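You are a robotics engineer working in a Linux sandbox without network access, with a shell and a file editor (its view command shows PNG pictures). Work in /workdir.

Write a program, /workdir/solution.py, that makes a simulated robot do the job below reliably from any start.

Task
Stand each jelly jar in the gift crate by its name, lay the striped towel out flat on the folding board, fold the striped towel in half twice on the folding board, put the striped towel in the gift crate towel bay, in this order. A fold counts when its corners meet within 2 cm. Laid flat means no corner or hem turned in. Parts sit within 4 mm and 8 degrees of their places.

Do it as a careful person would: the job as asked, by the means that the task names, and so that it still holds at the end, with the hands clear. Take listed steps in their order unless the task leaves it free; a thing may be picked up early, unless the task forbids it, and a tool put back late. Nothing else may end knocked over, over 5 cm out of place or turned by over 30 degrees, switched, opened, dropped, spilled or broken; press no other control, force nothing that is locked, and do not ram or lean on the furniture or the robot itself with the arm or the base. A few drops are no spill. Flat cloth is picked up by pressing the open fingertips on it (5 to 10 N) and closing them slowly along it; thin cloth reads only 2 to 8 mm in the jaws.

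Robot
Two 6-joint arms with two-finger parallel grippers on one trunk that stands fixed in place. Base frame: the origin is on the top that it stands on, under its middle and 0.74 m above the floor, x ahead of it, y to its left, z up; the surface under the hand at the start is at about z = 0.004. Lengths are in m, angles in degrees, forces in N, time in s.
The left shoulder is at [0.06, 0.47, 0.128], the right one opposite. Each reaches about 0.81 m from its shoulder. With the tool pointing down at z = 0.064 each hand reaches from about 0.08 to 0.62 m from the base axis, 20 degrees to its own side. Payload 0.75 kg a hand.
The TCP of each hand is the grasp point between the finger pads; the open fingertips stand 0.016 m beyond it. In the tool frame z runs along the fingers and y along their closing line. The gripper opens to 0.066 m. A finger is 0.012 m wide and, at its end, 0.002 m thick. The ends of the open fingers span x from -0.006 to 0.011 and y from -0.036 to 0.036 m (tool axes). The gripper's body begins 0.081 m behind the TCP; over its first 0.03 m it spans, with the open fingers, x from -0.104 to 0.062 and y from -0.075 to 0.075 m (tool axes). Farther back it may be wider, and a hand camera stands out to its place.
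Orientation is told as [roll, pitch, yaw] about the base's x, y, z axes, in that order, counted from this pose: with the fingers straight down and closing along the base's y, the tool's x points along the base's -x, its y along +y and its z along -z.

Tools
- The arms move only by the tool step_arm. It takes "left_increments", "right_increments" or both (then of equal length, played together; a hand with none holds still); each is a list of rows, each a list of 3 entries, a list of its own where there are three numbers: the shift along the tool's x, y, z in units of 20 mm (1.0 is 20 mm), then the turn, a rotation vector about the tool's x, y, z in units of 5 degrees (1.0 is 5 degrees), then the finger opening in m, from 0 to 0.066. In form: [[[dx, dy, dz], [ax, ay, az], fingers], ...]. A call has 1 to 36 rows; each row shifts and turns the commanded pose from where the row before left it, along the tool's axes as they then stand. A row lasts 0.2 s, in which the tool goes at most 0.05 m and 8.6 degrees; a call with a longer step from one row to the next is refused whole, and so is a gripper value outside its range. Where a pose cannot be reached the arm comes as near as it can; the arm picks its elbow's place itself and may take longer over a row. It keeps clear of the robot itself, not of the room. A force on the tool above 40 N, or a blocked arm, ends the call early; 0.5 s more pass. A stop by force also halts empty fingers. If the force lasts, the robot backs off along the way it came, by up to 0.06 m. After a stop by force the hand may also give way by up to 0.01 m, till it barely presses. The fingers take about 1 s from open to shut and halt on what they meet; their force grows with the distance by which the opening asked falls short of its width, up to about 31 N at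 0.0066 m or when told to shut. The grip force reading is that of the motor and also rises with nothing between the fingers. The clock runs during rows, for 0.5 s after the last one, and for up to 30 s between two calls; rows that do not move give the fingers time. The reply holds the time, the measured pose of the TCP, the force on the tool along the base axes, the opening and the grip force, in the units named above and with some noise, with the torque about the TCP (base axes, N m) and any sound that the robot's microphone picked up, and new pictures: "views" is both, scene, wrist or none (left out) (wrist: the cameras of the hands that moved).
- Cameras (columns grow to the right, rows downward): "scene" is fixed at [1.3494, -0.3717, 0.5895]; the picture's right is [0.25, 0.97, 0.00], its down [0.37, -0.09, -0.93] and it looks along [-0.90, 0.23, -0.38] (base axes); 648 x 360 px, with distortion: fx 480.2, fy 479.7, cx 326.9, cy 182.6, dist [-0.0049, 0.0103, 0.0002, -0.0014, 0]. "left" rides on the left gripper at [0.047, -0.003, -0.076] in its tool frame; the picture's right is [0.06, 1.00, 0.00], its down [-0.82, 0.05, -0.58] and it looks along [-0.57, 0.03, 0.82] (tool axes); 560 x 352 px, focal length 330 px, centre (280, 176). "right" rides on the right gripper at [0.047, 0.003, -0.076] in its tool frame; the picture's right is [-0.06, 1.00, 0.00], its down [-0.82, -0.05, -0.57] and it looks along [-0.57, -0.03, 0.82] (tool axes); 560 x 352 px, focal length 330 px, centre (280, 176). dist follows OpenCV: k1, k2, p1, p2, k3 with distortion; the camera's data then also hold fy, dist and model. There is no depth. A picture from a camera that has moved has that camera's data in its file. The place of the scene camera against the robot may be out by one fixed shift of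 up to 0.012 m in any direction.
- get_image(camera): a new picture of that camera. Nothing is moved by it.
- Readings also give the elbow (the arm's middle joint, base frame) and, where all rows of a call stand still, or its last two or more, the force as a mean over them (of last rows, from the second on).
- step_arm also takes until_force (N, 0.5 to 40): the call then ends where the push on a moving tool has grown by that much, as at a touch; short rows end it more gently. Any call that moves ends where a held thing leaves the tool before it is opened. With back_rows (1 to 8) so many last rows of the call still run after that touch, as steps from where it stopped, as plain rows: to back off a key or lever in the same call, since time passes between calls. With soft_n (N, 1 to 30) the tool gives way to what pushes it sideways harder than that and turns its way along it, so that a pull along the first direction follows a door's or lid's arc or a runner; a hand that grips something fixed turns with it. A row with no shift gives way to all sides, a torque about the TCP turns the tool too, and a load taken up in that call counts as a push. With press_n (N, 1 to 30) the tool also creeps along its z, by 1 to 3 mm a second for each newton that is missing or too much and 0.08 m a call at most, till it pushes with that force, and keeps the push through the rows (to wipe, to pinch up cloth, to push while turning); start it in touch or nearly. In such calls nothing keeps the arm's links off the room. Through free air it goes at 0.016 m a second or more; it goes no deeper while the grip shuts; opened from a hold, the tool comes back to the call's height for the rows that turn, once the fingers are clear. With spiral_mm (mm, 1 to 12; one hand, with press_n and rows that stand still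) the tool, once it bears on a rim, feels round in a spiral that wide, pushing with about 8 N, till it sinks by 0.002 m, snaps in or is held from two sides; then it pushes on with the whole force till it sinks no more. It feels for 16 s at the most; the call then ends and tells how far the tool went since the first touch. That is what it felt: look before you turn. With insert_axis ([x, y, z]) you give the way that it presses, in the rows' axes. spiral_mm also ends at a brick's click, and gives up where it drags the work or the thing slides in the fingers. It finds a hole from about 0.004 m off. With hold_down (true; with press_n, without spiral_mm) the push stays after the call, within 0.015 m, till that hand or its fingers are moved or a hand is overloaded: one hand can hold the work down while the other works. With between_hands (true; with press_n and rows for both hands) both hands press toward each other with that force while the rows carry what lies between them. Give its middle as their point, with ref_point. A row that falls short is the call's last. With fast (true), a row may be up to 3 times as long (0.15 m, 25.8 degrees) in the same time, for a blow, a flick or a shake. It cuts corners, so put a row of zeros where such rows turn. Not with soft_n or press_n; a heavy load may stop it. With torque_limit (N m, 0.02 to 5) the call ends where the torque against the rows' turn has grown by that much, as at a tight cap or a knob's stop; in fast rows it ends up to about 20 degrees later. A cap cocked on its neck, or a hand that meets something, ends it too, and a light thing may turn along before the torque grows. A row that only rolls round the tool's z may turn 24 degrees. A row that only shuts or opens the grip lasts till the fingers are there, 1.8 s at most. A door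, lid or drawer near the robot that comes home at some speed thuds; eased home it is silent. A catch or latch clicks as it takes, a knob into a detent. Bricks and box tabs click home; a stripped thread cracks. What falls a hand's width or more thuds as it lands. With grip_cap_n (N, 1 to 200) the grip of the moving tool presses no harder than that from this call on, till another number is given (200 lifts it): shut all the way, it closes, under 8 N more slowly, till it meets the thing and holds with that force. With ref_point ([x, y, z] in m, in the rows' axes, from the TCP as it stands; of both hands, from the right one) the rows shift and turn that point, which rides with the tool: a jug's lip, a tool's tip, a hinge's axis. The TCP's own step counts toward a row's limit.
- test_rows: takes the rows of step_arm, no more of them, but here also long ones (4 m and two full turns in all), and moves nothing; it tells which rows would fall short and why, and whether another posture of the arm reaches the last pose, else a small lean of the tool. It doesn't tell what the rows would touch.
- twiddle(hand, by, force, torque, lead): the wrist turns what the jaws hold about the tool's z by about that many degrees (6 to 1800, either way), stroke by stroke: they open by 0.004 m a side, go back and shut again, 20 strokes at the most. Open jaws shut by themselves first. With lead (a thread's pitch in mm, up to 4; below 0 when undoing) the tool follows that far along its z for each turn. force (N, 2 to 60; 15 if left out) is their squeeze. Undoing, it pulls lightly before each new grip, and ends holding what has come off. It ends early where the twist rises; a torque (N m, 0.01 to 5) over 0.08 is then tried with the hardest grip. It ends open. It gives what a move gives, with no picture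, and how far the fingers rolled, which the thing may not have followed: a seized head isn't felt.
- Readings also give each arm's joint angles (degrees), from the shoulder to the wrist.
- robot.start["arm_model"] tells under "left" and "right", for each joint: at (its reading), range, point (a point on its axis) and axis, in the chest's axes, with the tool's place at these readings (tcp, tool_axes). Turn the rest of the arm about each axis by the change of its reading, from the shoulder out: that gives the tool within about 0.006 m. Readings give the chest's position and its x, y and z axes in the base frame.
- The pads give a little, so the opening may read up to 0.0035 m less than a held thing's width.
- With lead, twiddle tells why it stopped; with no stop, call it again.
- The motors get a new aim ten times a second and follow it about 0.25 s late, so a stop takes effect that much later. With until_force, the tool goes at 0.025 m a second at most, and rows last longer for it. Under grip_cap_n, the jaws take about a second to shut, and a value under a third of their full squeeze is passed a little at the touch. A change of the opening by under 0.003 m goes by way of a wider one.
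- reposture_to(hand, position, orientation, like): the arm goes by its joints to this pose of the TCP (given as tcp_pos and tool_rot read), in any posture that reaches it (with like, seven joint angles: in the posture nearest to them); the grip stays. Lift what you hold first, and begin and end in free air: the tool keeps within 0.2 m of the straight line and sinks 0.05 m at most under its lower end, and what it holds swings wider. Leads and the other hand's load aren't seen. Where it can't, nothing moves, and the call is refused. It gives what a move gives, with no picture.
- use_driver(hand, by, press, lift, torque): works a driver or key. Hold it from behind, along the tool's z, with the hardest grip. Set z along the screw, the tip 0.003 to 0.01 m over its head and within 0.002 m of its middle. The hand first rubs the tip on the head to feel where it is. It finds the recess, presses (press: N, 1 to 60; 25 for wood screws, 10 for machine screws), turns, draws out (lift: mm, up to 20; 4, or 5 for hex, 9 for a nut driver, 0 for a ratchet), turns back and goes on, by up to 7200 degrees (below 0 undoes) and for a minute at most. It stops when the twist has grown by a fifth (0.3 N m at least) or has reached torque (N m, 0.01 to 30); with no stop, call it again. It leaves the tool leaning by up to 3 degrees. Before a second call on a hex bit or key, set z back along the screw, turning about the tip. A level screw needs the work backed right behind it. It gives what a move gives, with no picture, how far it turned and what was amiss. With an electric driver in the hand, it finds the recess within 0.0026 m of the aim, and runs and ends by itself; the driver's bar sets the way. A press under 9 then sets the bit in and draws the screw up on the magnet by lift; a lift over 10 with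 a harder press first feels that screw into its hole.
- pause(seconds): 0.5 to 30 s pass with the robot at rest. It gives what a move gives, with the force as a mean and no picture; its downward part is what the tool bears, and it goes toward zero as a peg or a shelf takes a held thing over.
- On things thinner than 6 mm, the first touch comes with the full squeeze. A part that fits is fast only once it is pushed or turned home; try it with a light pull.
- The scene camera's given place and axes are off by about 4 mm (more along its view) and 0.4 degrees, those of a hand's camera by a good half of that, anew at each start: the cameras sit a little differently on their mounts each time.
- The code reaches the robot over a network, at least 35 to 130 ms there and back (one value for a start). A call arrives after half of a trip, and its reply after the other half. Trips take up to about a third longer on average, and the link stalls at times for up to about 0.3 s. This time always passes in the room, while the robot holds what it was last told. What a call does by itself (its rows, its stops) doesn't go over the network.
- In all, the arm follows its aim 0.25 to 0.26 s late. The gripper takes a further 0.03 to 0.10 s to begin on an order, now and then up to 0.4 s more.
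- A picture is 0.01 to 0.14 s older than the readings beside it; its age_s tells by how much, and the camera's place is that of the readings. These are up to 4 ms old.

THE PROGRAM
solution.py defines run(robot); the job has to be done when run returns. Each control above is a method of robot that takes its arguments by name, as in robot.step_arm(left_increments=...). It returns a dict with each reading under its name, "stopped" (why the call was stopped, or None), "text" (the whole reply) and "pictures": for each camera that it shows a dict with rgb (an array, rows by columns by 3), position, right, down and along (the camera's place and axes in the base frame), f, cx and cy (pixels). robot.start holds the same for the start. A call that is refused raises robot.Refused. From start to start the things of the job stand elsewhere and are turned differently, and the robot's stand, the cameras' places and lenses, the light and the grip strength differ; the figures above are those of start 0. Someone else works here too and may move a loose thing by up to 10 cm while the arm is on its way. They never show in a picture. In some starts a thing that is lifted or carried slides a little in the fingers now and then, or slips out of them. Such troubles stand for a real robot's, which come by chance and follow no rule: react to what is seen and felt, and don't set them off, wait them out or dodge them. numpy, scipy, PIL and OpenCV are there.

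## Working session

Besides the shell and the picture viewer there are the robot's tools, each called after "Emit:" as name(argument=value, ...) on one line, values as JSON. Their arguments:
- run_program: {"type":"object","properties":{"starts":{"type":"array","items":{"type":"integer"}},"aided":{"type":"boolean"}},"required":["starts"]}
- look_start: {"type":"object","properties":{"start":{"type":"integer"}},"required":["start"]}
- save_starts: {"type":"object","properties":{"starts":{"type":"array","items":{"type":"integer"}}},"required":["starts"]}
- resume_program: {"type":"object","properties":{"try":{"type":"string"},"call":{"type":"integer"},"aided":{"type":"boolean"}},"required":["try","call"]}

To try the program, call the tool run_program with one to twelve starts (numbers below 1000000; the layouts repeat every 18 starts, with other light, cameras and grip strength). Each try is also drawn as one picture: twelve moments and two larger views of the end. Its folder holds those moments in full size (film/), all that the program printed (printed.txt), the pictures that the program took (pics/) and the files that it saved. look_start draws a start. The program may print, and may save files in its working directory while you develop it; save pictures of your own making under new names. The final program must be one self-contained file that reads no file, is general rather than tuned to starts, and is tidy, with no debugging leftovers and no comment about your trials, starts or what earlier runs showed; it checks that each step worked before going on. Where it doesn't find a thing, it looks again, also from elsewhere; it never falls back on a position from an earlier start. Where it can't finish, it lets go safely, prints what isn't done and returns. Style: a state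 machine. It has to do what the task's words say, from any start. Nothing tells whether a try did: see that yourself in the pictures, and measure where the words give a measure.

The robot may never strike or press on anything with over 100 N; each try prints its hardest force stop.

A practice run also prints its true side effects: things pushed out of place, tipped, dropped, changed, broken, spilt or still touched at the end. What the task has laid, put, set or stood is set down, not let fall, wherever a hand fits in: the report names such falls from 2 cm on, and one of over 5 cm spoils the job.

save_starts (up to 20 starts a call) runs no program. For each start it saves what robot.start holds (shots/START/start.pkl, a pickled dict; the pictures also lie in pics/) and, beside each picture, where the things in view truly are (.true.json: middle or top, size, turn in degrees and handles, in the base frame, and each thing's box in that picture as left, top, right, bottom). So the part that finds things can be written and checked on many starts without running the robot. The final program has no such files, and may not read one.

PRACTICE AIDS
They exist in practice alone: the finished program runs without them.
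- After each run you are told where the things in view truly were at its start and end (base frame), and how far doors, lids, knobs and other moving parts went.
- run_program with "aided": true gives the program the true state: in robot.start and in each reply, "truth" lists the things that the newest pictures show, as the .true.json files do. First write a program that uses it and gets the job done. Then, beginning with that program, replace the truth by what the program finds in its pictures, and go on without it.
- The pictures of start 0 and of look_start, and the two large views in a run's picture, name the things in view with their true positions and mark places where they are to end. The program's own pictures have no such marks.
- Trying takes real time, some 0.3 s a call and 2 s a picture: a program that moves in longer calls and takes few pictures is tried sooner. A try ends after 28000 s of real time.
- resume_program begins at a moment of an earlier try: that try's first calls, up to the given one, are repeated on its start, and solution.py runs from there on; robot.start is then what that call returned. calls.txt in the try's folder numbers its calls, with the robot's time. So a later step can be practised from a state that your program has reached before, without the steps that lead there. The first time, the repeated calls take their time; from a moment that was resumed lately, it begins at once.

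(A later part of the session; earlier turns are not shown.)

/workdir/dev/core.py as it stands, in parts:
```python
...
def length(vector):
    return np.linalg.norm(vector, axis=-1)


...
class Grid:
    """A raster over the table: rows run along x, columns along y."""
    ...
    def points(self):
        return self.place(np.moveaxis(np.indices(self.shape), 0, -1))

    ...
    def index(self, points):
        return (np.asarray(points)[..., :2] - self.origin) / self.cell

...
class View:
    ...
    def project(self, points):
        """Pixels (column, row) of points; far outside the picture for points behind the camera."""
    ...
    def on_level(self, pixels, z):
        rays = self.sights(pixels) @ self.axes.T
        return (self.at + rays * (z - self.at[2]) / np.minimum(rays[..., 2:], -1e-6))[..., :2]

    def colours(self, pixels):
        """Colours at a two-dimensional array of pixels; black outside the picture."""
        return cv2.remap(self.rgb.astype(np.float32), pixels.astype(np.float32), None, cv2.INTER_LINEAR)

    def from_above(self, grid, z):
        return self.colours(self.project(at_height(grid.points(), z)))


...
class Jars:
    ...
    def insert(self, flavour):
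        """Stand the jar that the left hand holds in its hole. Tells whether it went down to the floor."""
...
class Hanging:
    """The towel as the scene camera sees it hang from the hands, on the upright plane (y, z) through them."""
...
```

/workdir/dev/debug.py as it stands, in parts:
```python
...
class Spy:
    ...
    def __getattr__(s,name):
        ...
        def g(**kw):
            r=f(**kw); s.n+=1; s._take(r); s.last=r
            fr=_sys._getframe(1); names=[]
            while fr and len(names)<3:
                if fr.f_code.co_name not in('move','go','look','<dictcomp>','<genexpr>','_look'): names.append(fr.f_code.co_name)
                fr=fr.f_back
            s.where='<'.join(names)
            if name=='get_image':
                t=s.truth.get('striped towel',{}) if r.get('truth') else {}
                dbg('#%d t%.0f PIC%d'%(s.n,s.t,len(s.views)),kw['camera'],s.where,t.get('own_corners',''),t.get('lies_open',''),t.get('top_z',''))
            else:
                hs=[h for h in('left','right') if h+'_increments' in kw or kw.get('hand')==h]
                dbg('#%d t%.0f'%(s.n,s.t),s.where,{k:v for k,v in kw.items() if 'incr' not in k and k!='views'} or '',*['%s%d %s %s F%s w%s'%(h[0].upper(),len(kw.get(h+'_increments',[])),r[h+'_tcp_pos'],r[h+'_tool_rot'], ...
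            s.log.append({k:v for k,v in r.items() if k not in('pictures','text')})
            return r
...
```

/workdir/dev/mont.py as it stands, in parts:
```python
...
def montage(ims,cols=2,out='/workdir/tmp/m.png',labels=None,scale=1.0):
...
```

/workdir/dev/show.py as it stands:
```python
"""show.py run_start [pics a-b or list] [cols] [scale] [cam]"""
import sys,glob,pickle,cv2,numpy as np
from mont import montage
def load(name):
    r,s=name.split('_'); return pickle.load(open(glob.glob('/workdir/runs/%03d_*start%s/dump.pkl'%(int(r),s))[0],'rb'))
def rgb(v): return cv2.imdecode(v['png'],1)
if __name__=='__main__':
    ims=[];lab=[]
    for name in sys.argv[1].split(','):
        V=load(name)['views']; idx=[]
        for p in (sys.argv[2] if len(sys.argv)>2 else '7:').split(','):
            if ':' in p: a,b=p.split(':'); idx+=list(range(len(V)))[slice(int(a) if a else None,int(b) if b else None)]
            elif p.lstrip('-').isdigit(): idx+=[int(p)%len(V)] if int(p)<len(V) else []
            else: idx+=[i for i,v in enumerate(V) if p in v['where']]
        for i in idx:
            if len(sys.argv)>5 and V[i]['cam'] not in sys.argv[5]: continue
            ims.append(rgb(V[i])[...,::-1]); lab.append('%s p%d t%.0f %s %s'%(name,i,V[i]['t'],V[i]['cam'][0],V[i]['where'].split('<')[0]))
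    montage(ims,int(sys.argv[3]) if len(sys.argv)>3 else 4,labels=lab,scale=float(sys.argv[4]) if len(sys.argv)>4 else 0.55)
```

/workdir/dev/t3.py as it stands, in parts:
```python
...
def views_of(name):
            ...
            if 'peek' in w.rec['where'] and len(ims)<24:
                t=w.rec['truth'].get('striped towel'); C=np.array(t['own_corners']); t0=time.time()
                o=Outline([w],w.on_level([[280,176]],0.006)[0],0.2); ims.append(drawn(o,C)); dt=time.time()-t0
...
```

View /workdir/tmp/m.png

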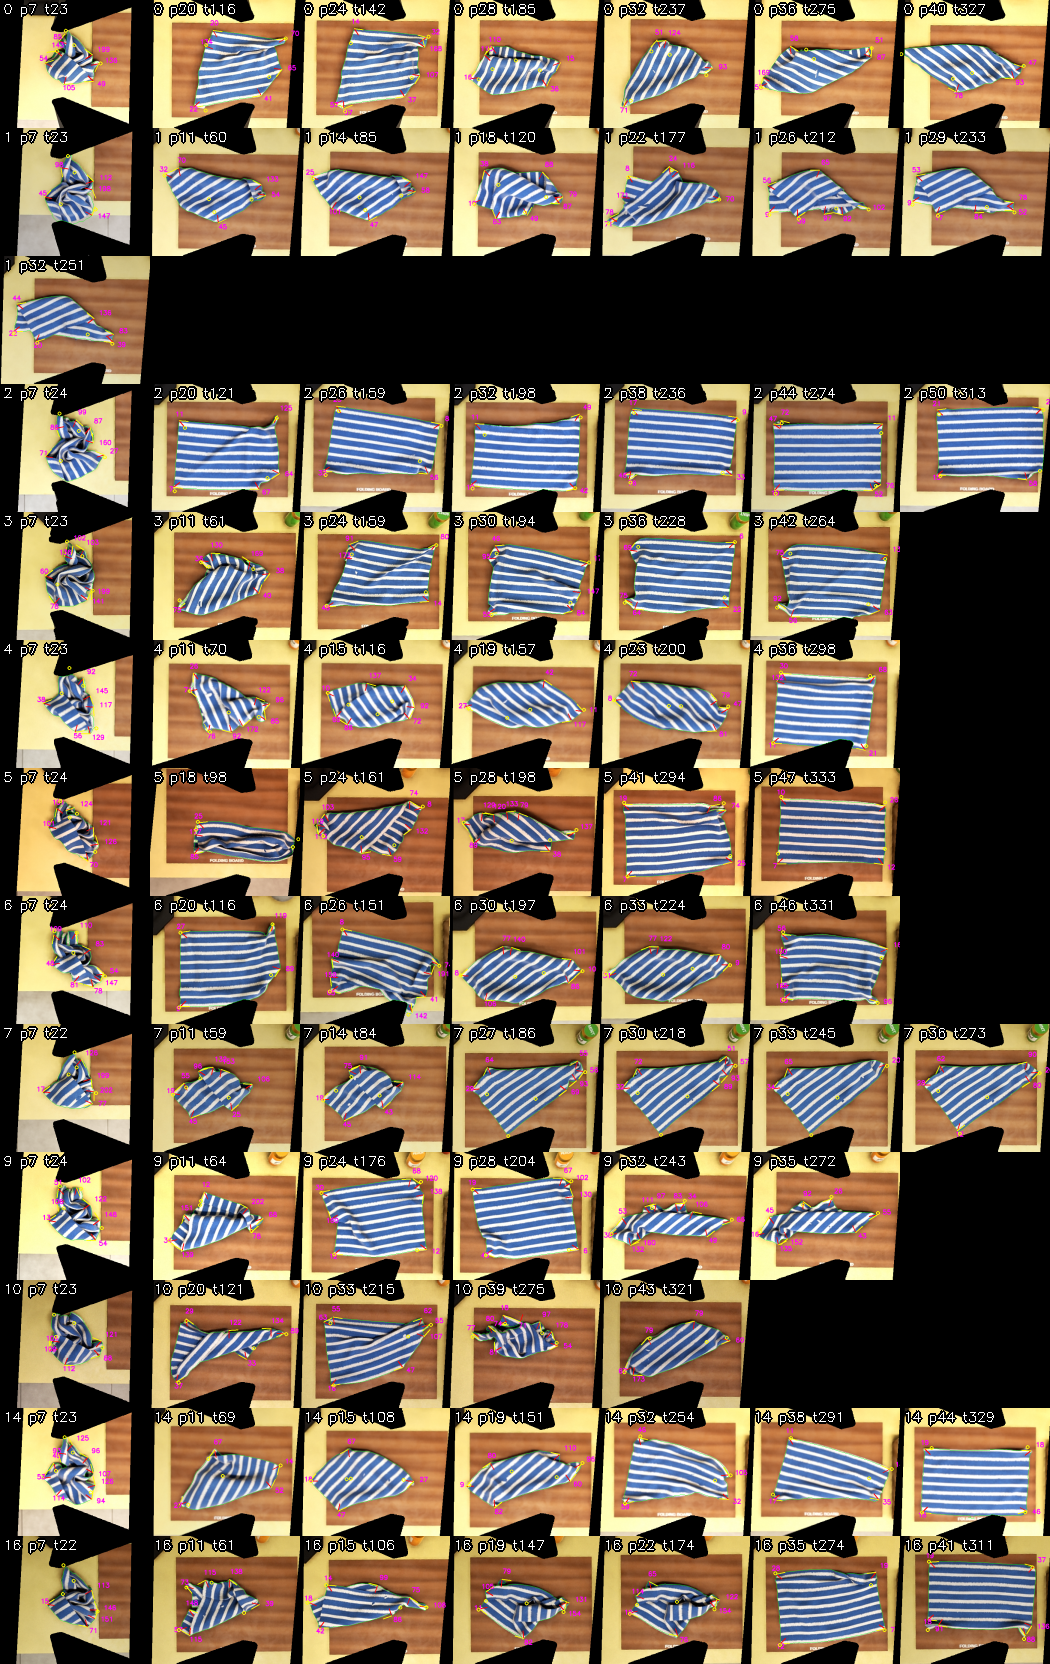

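```bash
cd /workdir/dev; cat > hv.py <<'E'
"""hv.py run starts where cols: crops of the scene picture round the hanging towel, with true corners"""
from t3 import *
ims=[];lab=[]
for s in sys.argv[2].split(','):
    for i,w in enumerate(views_of('%s_%s'%(sys.argv[1],s))):
        hands=[p[0] for p in w.rec['poses'].values() if p[2]<0.02]
        if not w.arm and hands and min(h[2] for h in hands)>0.15 and any(x in w.rec['where'] for x in sys.argv[3].split(',')):
            h=Hanging(w,hands); m=np.mean(hands,axis=0); g=Grid((m[1],m[2]/2+0.02),(0.11 if len(hands)==1 else 0.24,m[2]/2+0.02),0.002)
            im=np.uint8(w.colours(w.project(np.insert(g.points(),0,m[0],axis=-1))))[...,::-1].copy()
            t=w.rec['truth'].get('striped towel'); C=np.array(t['own_corners']); tl=m[2]-C[:,2].min()
            for c in C:
                q=w.at+(c-w.at)*(m[0]-w.at[0])/(c[0]-w.at[0]); cv2.circle(im,tuple(int(x) for x in g.index(q[1:])[::-1]),3,(0,0,255),1)
            ims.append(np.ascontiguousarray(im.transpose(1,0,2)[::-1])); lab.append('%s p%d %.0f/%.0f %.0f'%(s,i,h.length*1e3,tl*1e3,1e3*length(C-hands[0]).min() if len(hands)==1 else h.stripes))
montage(ims[:48],int(sys.argv[4]),labels=lab,scale=float(sys.argv[5]))
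E
python hv.py 12 0,1,4,5,6,9,10,14,16 hang 12 1.25
```

```text
(no output)
```

View /workdir/tmp/m.png

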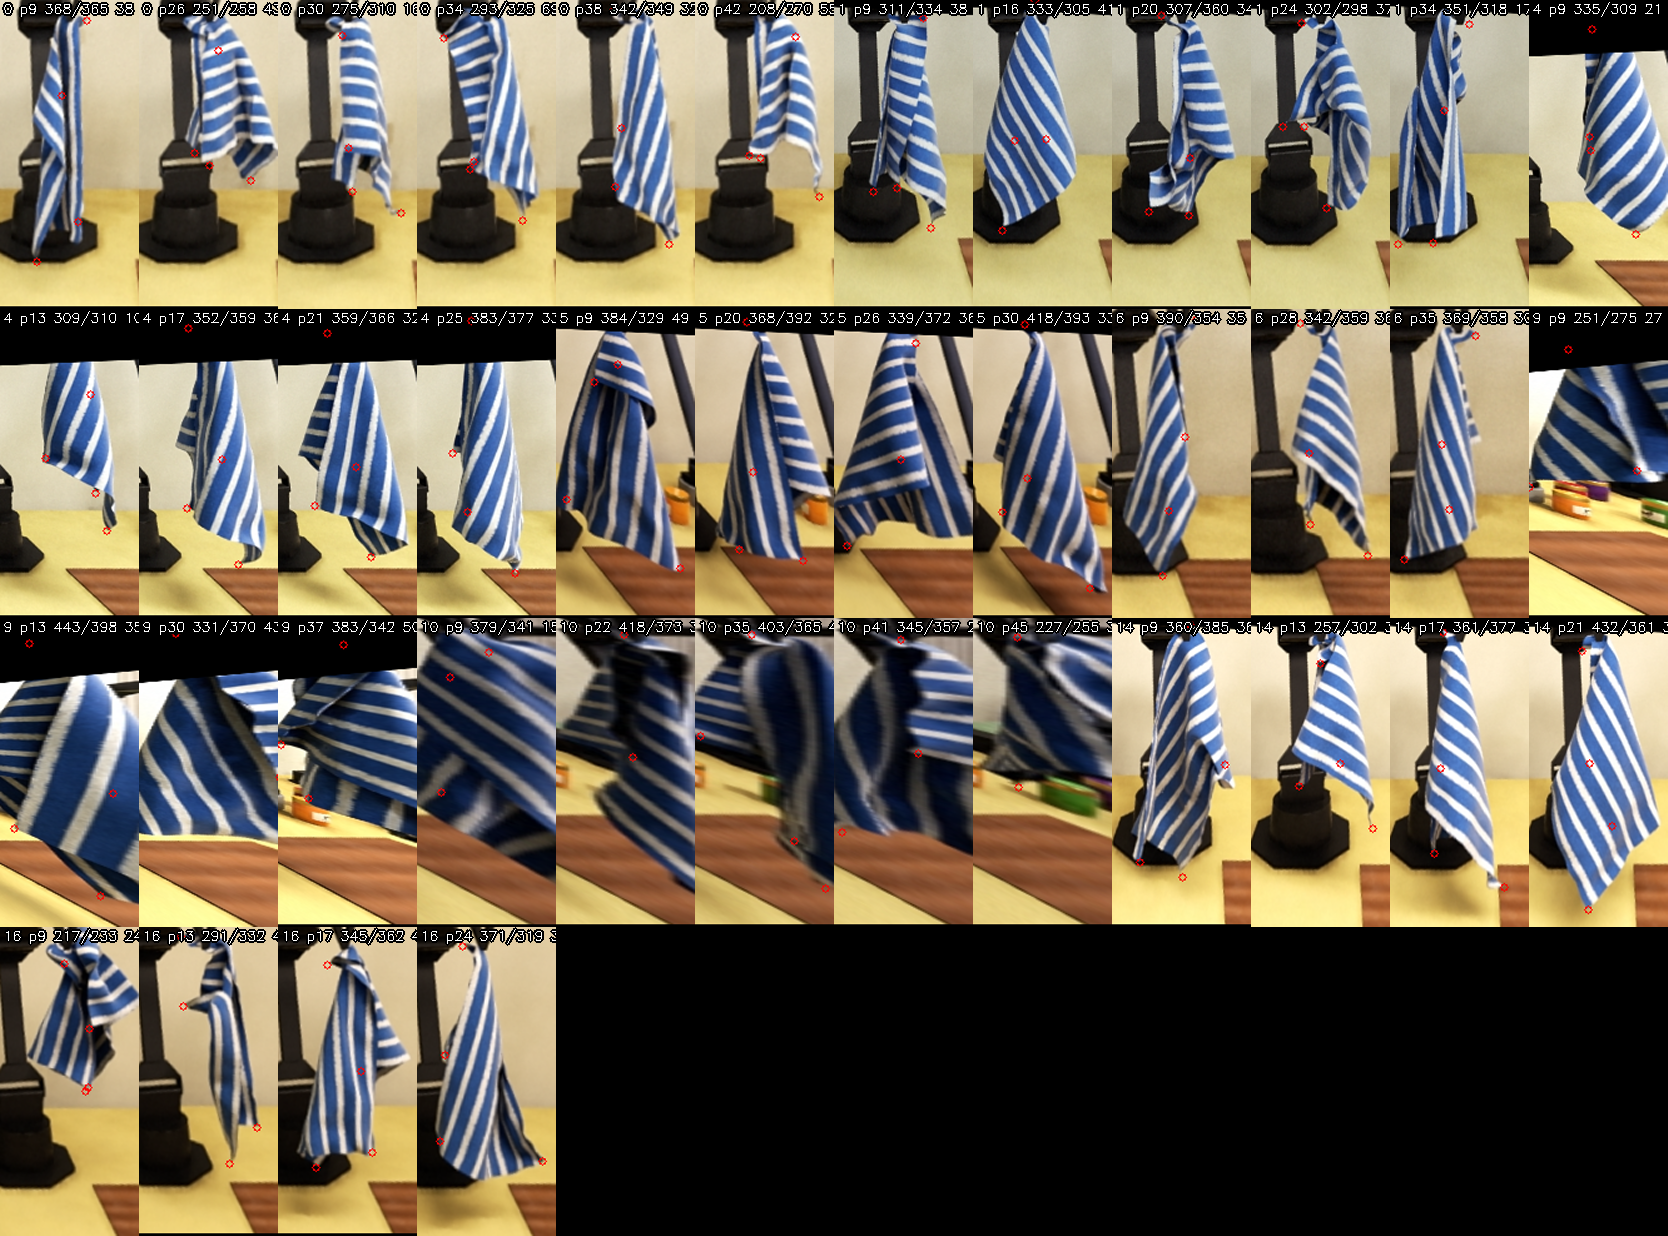

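```bash
cd /workdir/dev; cat > gs.py <<'E'
from t3 import *
for s in sys.argv[2].split(','):
    out=[]; V=views_of('%s_%s'%(sys.argv[1],s))
    for i,w in enumerate(V):
        t=w.rec['truth'].get('striped towel'); wh=w.rec['where']
        if not t or w.arm: continue
        C=np.array(t['own_corners']); P=w.rec['poses']
        d=lambda n:'%d:%.0f'%(length(C-P[n][0]).argmin(),1e3*length(C-P[n][0]).min())
        if wh.startswith('hang'): out.append('h'+d('right'))
        if wh.startswith('open_diag'): out.append('DIAG(%s %s)'%(d('left'),d('right')))
        if wh.startswith('lay<lay_flat') and P['left'][0][2]>0.15: out.append('LAY(%s %s)'%(d('left'),d('right')))
    print(s,'cam',V[0].at.round(2),' '.join(out))
E
python gs.py 12 0,1,2,3,4,5,6,7,9,10,14,16; python - <<'E'
import json,glob
print([ [round(x,2) for x in json.load(open(glob.glob('/workdir/shots/%d/pics/*scene.json'%s)[0]))['position']] for s in range(18)])
E
python show.py 12_2 '18:51' 6 0.47
```

```text
0 cam [ 1.35 -0.37  0.59] h2:38 DIAG(0:38 2:36) LAY(0:38 3:74) h3:43 h1:16 h0:69 h2:32 h3:55
1 cam [ 0.93 -0.47  0.56] h3:38 h3:41 h1:34 h2:37 h2:17
2 cam [ 0.9  -0.76  0.39] h2:38 DIAG(0:44 2:36) LAY(0:44 3:12) LAY(1:50 2:25) LAY(0:20 3:21) LAY(1:27 2:26) LAY(0:22 3:15) LAY(1:29 2:20) LAY(0:28 3:22)
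3 cam [ 1.38 -0.12  0.59] h3:33 h2:43 DIAG(0:43 2:43) LAY(0:44 3:40) LAY(1:28 2:21) LAY(0:30 3:20) LAY(1:30 2:38) h0:44 DIAG(2:72 0:42) LAY(3:72 1:18)
4 cam [ 0.87 -0.74  0.37] h3:21 h1:100 h3:36 h1:32 h3:33 DIAG(1:35 3:28) LAY(1:37 2:29) LAY(0:9 3:17)
5 cam [ 0.8  -0.81  0.5 ] h2:49 DIAG(0:39 2:46) h3:32 h1:36 h3:33 DIAG(1:36 3:35) LAY(1:31 2:23) LAY(0:37 3:19) LAY(0:15 3:43)
6 cam [ 1.3  -0.61  0.56] h2:35 DIAG(0:35 2:38) LAY(0:35 3:20) LAY(1:42 2:23) h3:36 h3:30 DIAG(1:34 3:30) LAY(1:33 2:21) LAY(0:21 3:28)
7 cam [ 0.88 -0.68  0.46] h3:42 h1:65 DIAG(3:15 1:65) LAY(3:16 1:66) h3:39 DIAG(1:20 3:27) LAY(1:20 2:14)
9 cam [ 0.5  -0.99  0.35] h3:27 h1:35 DIAG(3:32 1:36) LAY(3:35 0:22) h0:43 h2:50 DIAG(0:29 2:49) LAY(0:26 3:36)
10 cam [ 0.58 -1.31  0.51] h2:15 DIAG(0:47 2:23) LAY(0:48 3:16) h2:34 DIAG(1:32 2:34) LAY(0:36 3:21) h2:40 h3:22 h0:39
14 cam [ 0.98 -0.38  0.58] h3:36 h1:30 h3:34 h1:31 DIAG(3:71 1:30) LAY(3:73 0:19) LAY(3:57 0:10) LAY(2:26 1:20) LAY(2:47 1:45)
16 cam [ 1.27 -0.64  0.61] h3:24 h0:49 h3:41 h1:39 DIAG(3:28 1:38) LAY(3:28 0:24) LAY(2:27 1:22) LAY(3:22 0:17)
[[1.35, -0.37, 0.59], [0.93, -0.47, 0.56], [0.9, -0.76, 0.39], [1.38, -0.12, 0.59], [0.87, -0.74, 0.37], [0.8, -0.81, 0.5], [1.3, -0.61, 0.56], [0.88, -0.68, 0.46], [0.97, -0.46, 0.47], [0.5, -0.99, 0.35], [0.58, -1.31, 0.51], [0.55, -0.94, 0.43], [0.85, -0.64, 0.36], [0.89, -0.68, 0.32], [0.98, -0.38, 0.58], [1.0, -0.41, 0.52], [1.27, -0.64, 0.61], [0.69, -0.89, 0.47]]
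```

View /workdir/tmp/m.png

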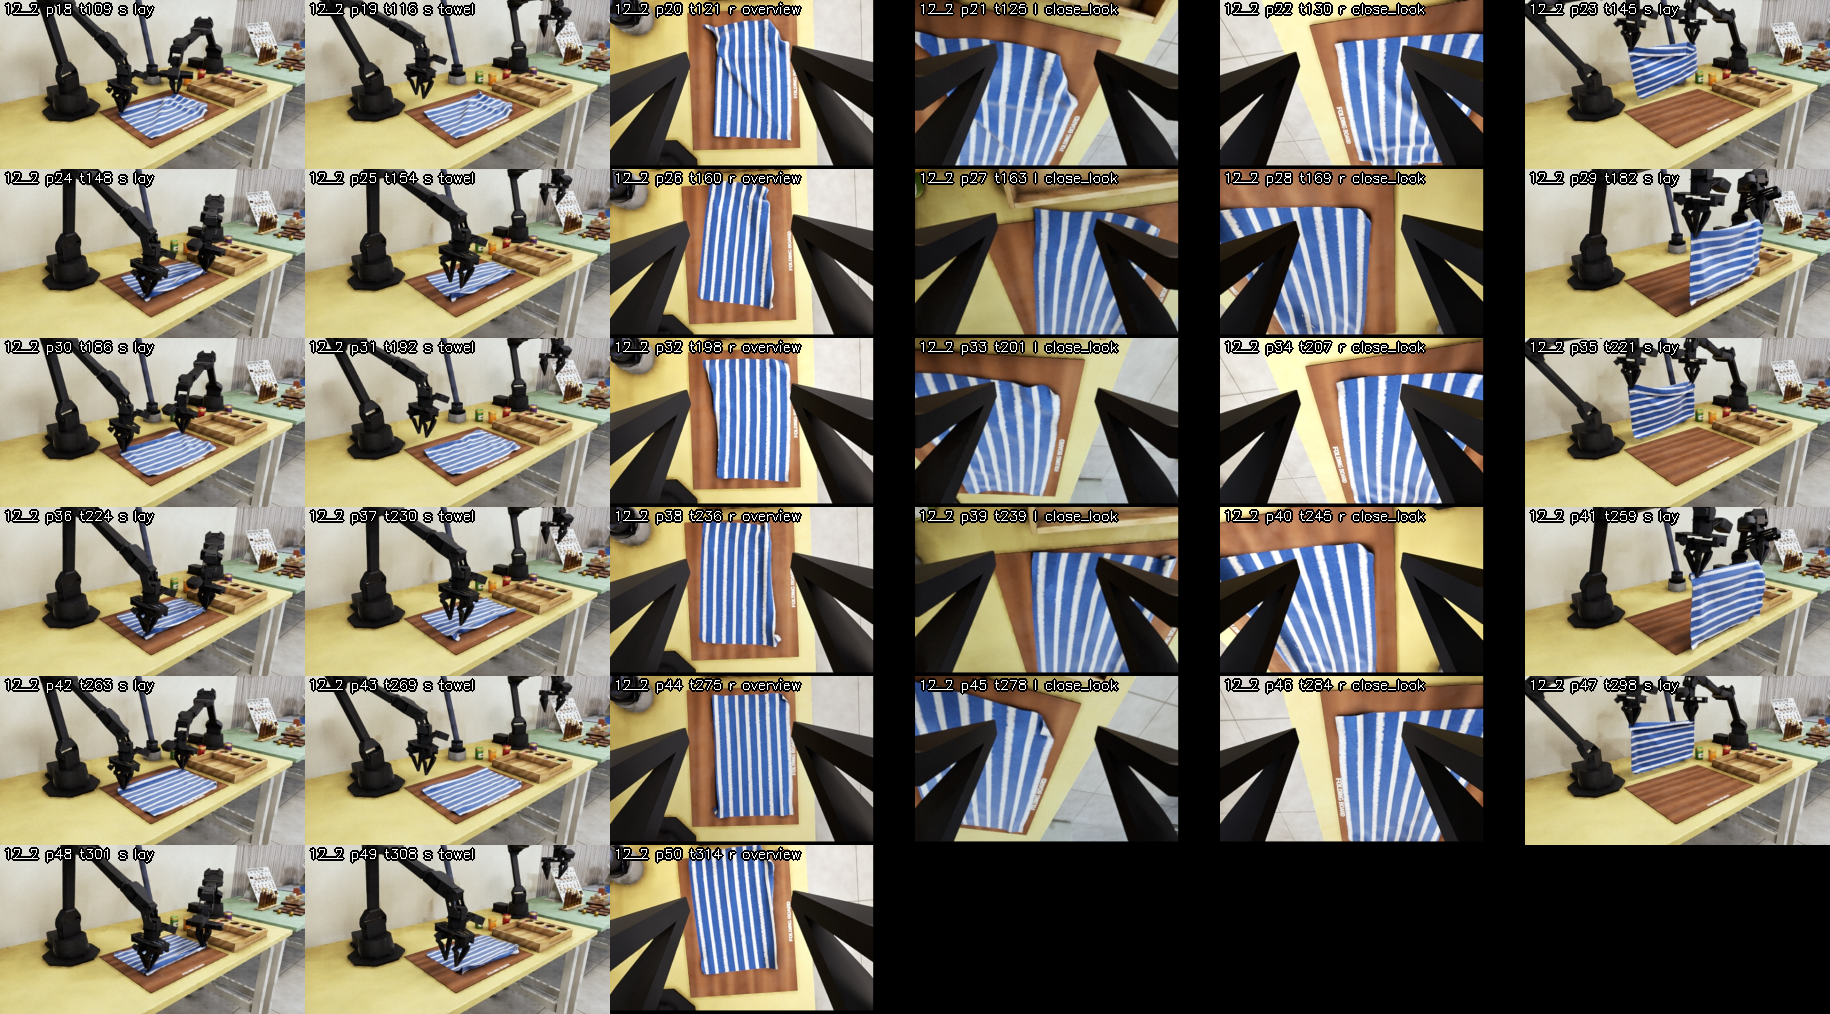

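```bash
cd /workdir/dev; cat > zv.py <<'E'
"""zv.py run s:p,s:p cols cell half: rectified overviews with true corners"""
from t3 import *
ims=[];lab=[]; cell=float(sys.argv[4]); cache={}
for sp in sys.argv[2].split(','):
    s,p=sp.split(':'); V=cache.setdefault(s,None) or views_of('%s_%s'%(sys.argv[1],s)); cache[s]=V; w=V[int(p)]
    t=w.rec['truth'].get('striped towel'); C=np.array(t['own_corners']); g=Grid((C.max(0)+C.min(0))/2,eval(sys.argv[5]) if len(sys.argv)>5 else (0.15,0.2),cell)
    im=np.uint8(w.from_above(g,0.006))[...,::-1].copy()
    for c in C:
        q=tuple(int(x) for x in g.index(w.on_level(w.project(c),0.006))[::-1]); cv2.circle(im,q,4,(0,0,255),1); cv2.putText(im,'%.0f'%(c[2]*1e3),q,0,0.45,(0,0,255),1)
    ims.append(im); lab.append('%s open %.2f top %.0f'%(sp,t['lies_open'],1e3*t['top_z']))
montage(ims,int(sys.argv[3]),labels=lab)
E
python zv.py 12 2:26,2:32,2:38,2:44,3:30,3:36,4:36,5:41,5:47,14:44,16:35,16:41,6:46,9:24,6:20,3:42 4 0.0009
```

```text
(no output)
```

View /workdir/tmp/m.png

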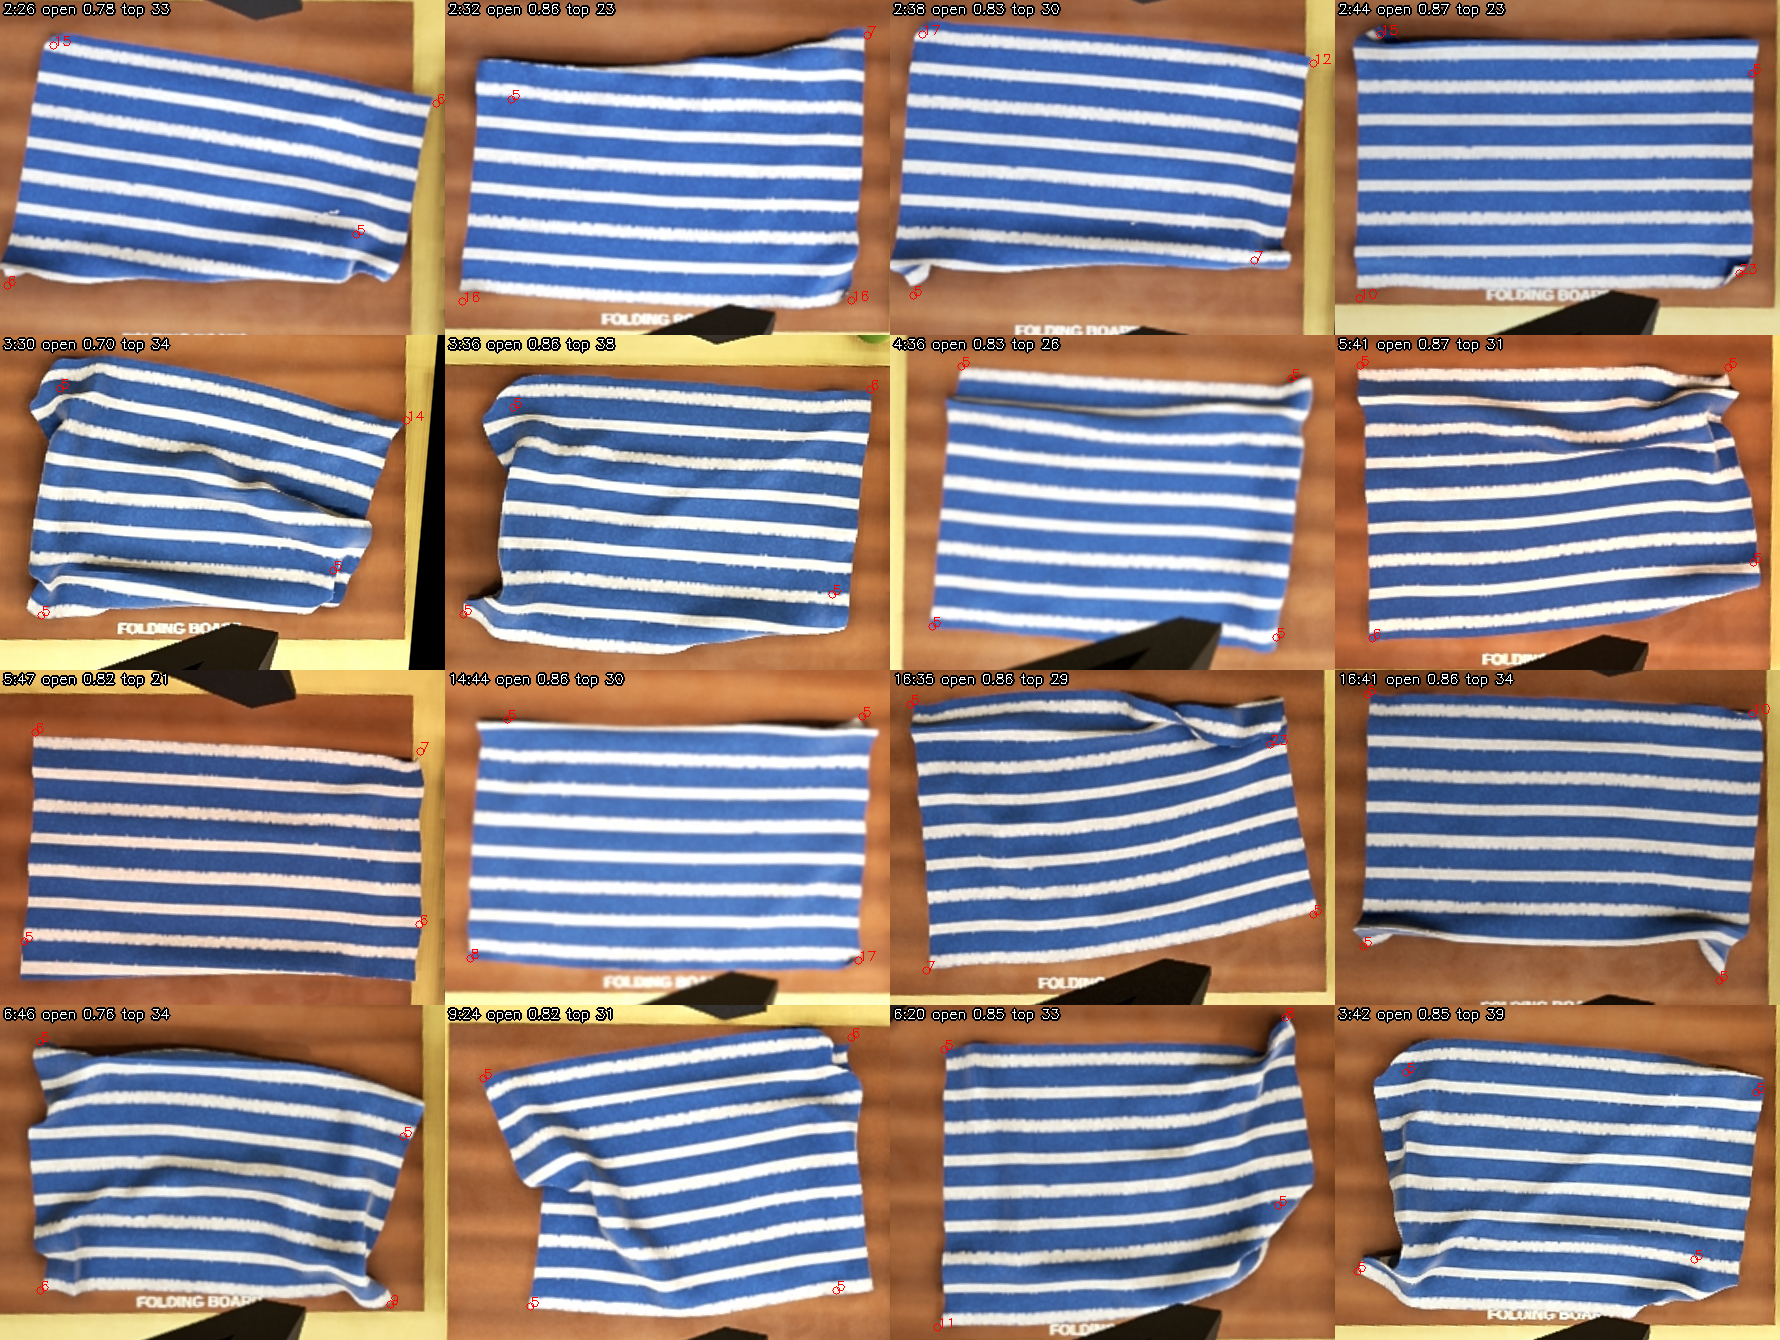

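```bash
cd /workdir/dev; for s in 1 6 7 9 16; do echo "== $s"; grep -B9 "HANG None" ../runs/012_start$s/dbg.txt | grep -E "HANG|pinch|close_look|carry" | grep -v "PIC" | sed -E 's/\[[^]]*\] \[[^]]*\] F\[[^]]*\]//; s/<[a-z_<]*//' | cut -c1-70 | tr '\n' ';' | cut -c1-900; echo; done; grep -A48 "GRASP cherry" ../runs/012_start1/dbg.txt | cut -c1-330 | grep -v PIC
```

```text
== 1
#36 t66 travel  R22  w0.0638 ;#38 t67 pinch  R4  w0.0525 ;#39 t68 pinch  R2  w0.0525 ;#40 t70 pinch {'press_n': 7} R5  w0.0525 ;#41 t74 pinch {'press_n': 7} R10  w0.0 ;#42 t75 pinch  R2  w0.0 ;HANG None;#106 t217 pinch  R4  w0.0516 ;#107 t218 settle  R1  w0.0516 ;#108 t218 settle  R1  w0.0516 ;#109 t220 pinch  R2  w0.0516 ;#110 t221 pinch {'press_n': 7} R5  w0.0513 ;#111 t226 pinch {'press_n': 7} R10  w0.0 ;#112 t227 pinch  R2  w0.0 ;HANG None;#118 t237 travel  R9  w0.0635 ;#120 t238 pinch  R4  w0.0522 ;#121 t239 pinch  R2  w0.0522 ;#122 t241 pinch {'press_n': 7} R5  w0.0516 ;#123 t244 pinch {'press_n': 7} R10  w0.0 ;#124 t246 pinch  R2  w0.0 ;HANG None;

== 6
#119 t205 pinch  R3  w0.0518 ;#120 t205 settle  R1  w0.0518 ;#121 t206 settle  R1  w0.0518 ;#122 t207 pinch  R2  w0.0518 ;#123 t209 pinch {'press_n': 7} R5  w0.0518 ;#124 t213 pinch {'press_n': 7} R10  w0.0018 ;#125 t214 pinch  R2  w0.0 ;HANG None;

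== 7
#36 t65 travel  R24  w0.0658 ;#38 t67 pinch  R4  w0.0525 ;#39 t68 pinch  R2  w0.0525 ;#40 t69 pinch {'press_n': 7} R5  w0.0515 ;#41 t74 pinch {'press_n': 7} R10  w0.0 ;#42 t75 pinch  R2  w0.0 ;HANG None;#108 t194 pinch  R5  w0.052 ;#109 t195 settle  R1  w0.052 ;#110 t196 settle  R1  w0.052 ;#111 t197 pinch  R2  w0.052 ;#112 t198 pinch {'press_n': 7} R5  w0.0525 ;#113 t209 pinch {'press_n': 7} R10  w0.0 ;#114 t210 pinch  R2  w0.0 ;HANG None;#122 t226 pinch  R4  w0.052 ;#123 t227 settle  R1  w0.052 ;#124 t228 settle  R1  w0.052 ;#125 t229 pinch  R2  w0.052 ;#126 t230 pinch {'press_n': 7} R5  w0.052 ;#127 t235 pinch {'press_n': 7} R10  w0.0 ;#128 t236 pinch  R2  w0.0 ;HANG None;#136 t253 pinch  R4  w0.0525 ;#137 t254 settle  R1  w0.0525 ;#138 t254 settle  R1  w0.0525 ;#139 t256 pinch  R2  w0.0525 ;#140 t258 pinch {'press_n': 7} R5  w0.0517 ;#141 t262 pinch {'press_n': 7} R10  w0.0 ;#142 t26

== 9
#132 t250 pinch  R4  w0.0518 ;#133 t250 settle  R1  w0.0518 ;#134 t251 settle  R1  w0.0518 ;#135 t252 pinch  R2  w0.0518 ;#136 t254 pinch {'press_n': 7} R5  w0.0518 ;#137 t262 pinch {'press_n': 7} R10  w0.0048 ;#138 t264 pinch  R2  w0.0 stopped in row 2 (right hand): the held thin;HANG None;

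== 16
#74 t155 pinch  R4  w0.0525 ;#75 t156 settle  R1  w0.0525 ;#76 t157 settle  R1  w0.0525 ;#77 t158 pinch  R2  w0.0525 ;#78 t160 pinch {'press_n': 7} R5  w0.0522 ;#79 t163 pinch {'press_n': 7} R10  w0.0 ;#80 t164 pinch  R2  w0.0 ;HANG None;

GRASP cherry left -28.628532155436417 [0. 0.] 0.014489230606629475
#159 t310 jars<run<run  L1 [0.3224, 0.3883, 0.2537] [-3.7, 29.7, -1.9] F[-8.2, 1.0, -4.2] w0.0661 
#160 t312 travel<pick<jars  L7 [0.1575, 0.3564, 0.1406] [-2.6, -0.2, -27.6] F[5.9, -2.3, 2.8] w0.0629 
#161 t313 settle<pick<jars  L1 [0.1527, 0.356, 0.1376] [-2.1, 0.1, -27.5] F[3.9, -0.9, 3.3] w0.0629 
LID cherry [0.157  0.3614 0.0567] ([0.156, 0.361, 0.032], 0, [0.0, 0.064])
#163 t314 pick<jars<run  L3 [0.1553, 0.3555, 0.0887] [-2.1, -0.3, -27.2] F[-1.4, -2.3, 3.3] w0.0629 
#164 t316 settle<pick<jars  L1 [0.1546, 0.3564, 0.0868] [-1.9, 0.0, -27.3] F[0.2, -3.4, 2.1] w0.0621 
LID cherry [0.1566 0.3612 0.0585] ([0.156, 0.361, 0.032], 0, [0.0, 0.064])
#166 t318 pick<jars<run {'until_force': 14} L4 [0.1543, 0.3574, 0.0561] [-1.8, 0.2, -27.1] F[-1.5, -0.4, 4.1] w0.0621 
#167 t319 pick<jars<run  L3 [0.1541, 0.3576, 0.0556] [-1.7, 0.4, -27.0] F[-4.6, 1.9, 5.2] w0.0432 
#168 t321 carry<pick<jars  L5 [0.15, 0.3622, 0.1364] [-1.4, 1.9, -27.4] F[-0.3, 0.5, -5.9] w0.0432 
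#169 t323 bring<insert<jars  L6 [0.2395, 0.3356, 0.1391] [-1.0, 1.8, 0.4] F[-5.8, 3.1, -3.5] w0.0432 
#170 t324 settle<insert<jars  L1 [0.2471, 0.3332, 0.1432] [-1.8, 1.4, 1.4] F[-5.4, 2.9, -3.0] w0.0432 
HELD cherry [0.2481 0.3369 0.0824] [0.2488 0.3367 0.0816] ([0.248, 0.336, 0.119], 0, [0.087, 0.151])
HOLE Circle(at=array([0.2514, 0.4045, 0.037 ]), radius=np.float64(0.02337474679909848), support=np.float64(0.967032967032967)) [0.252  0.4045]
#172 t325 carry<insert<jars  L3 [0.2559, 0.3971, 0.1429] [-2.2, 0.4, 2.2] F[5.8, -3.7, 0.2] w0.0432 
#173 t326 carry<insert<jars  L2 [0.2557, 0.3972, 0.1092] [-2.4, -0.1, 2.1] F[-1.2, -1.8, 1.6] w0.0432 
#174 t327 settle<insert<jars  L1 [0.2518, 0.3988, 0.1049] [-2.1, 0.7, 1.5] F[2.8, -3.7, 0.4] w0.0432 
#175 t328 settle<insert<jars  L1 [0.25, 0.4012, 0.1051] [-1.7, 1.0, 1.4] F[5.1, -1.7, -2.5] w0.0432 
#176 t328 settle<insert<jars  L1 [0.2505, 0.4016, 0.1059] [-1.6, 0.7, 1.7] F[3.6, -1.0, -3.1] w0.0432 
HELD cherry [0.2497 0.4062 0.0456] [0.2503 0.4059 0.0453] ([0.25, 0.405, 0.083], 0, [0.05, 0.115])
#178 t331 carry<insert<jars {'until_force': 10} L9 [0.2536, 0.4021, 0.0675] [-1.7, -0.1, 1.9] F[-1.1, -0.5, 2.2] w0.0432 
DOWN [0.2529 0.4059 0.0074]
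HELD cherry [0.2528 0.4058 0.0075] [0.2529 0.4059 0.0074] ([0.253, 0.405, 0.044], 1, [0.012, 0.076])
INSERT cherry True
#180 t333 let_go<jars<run  L2 [0.2526, 0.4026, 0.0675] [-1.6, 0.2, 1.8] F[-3.4, -1.4, 0.1] w0.0583 
#181 t335 let_go<jars<run  L4 [0.2488, 0.404, 0.1407] [-1.5, 0.4, 2.0] F[1.1, 1.3, -5.1] w0.0583 
DONE cherry [0.2525 0.4068 0.063 ] ([0.253, 0.405, 0.038], 0, [0.006, 0.07])
GRASP peach left -59.19759056536105 [0. 0.] 0.013621339828705163
#184 t336 jars<run<run  L1 [0.249, 0.4034, 0.156] [-1.7, 0.6, 2.0] F[0.7, 1.5, -4.3] w0.0583 
#185 t338 travel<pick<jars  L10 [0.0678, 0.1161, 0.1326] [-0.5, 1.0, -57.1] F[0.3, 9.5, -1.9] w0.0612 
#186 t339 settle<pick<jars  L1 [0.0641, 0.1119, 0.1371] [-1.9, 0.9, -57.8] F[-0.3, 6.6, -3.3] w0.0612 
LID peach [0.0649 0.111  0.0602] ([0.065, 0.113, 0.032], 0, [0.0, 0.064])
#188 t340 pick<jars<run  L3 [0.0639, 0.1048, 0.097] [-2.3, 0.2, -57.9] F[0.3, -0.7, 3.5] w0.0612 
#189 t341 settle<pick<jars  L1 [0.0638, 0.1093, 0.0908] [-2.0, 0.7, -58.0] F[-1.0, -1.6, 3.0] w0.0612 
LID peach [0.0648 0.1123 0.0604] ([0.065, 0.113, 0.032], 0, [0.0, 0.064])
#191 t343 pick<jars<run {'until_force': 14} L5 [0.0643, 0.11, 0.0591] [-2.0, 0.4, -57.8] F[0.8, -1.4, 4.1] w0.0612 
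#192 t345 pick<jars<run  L3 [0.0644, 0.1106, 0.0579] [-1.9, 0.3, -57.6] F[-1.2, 2.1, 3.8] w0.0429 
#193 t346 carry<pick<jars  L5 [0.0649, 0.1153, 0.1303] [-1.0, 1.9, -58.0] F[1.1, -0.8, -5.9] w0.0429 
#194 t349 bring<insert<jars  L11 [0.3104, 0.3338, 0.1364] [-2.1, 1.5, 0.9] F[7.0, -4.0, -0.4] w0.0429 
```

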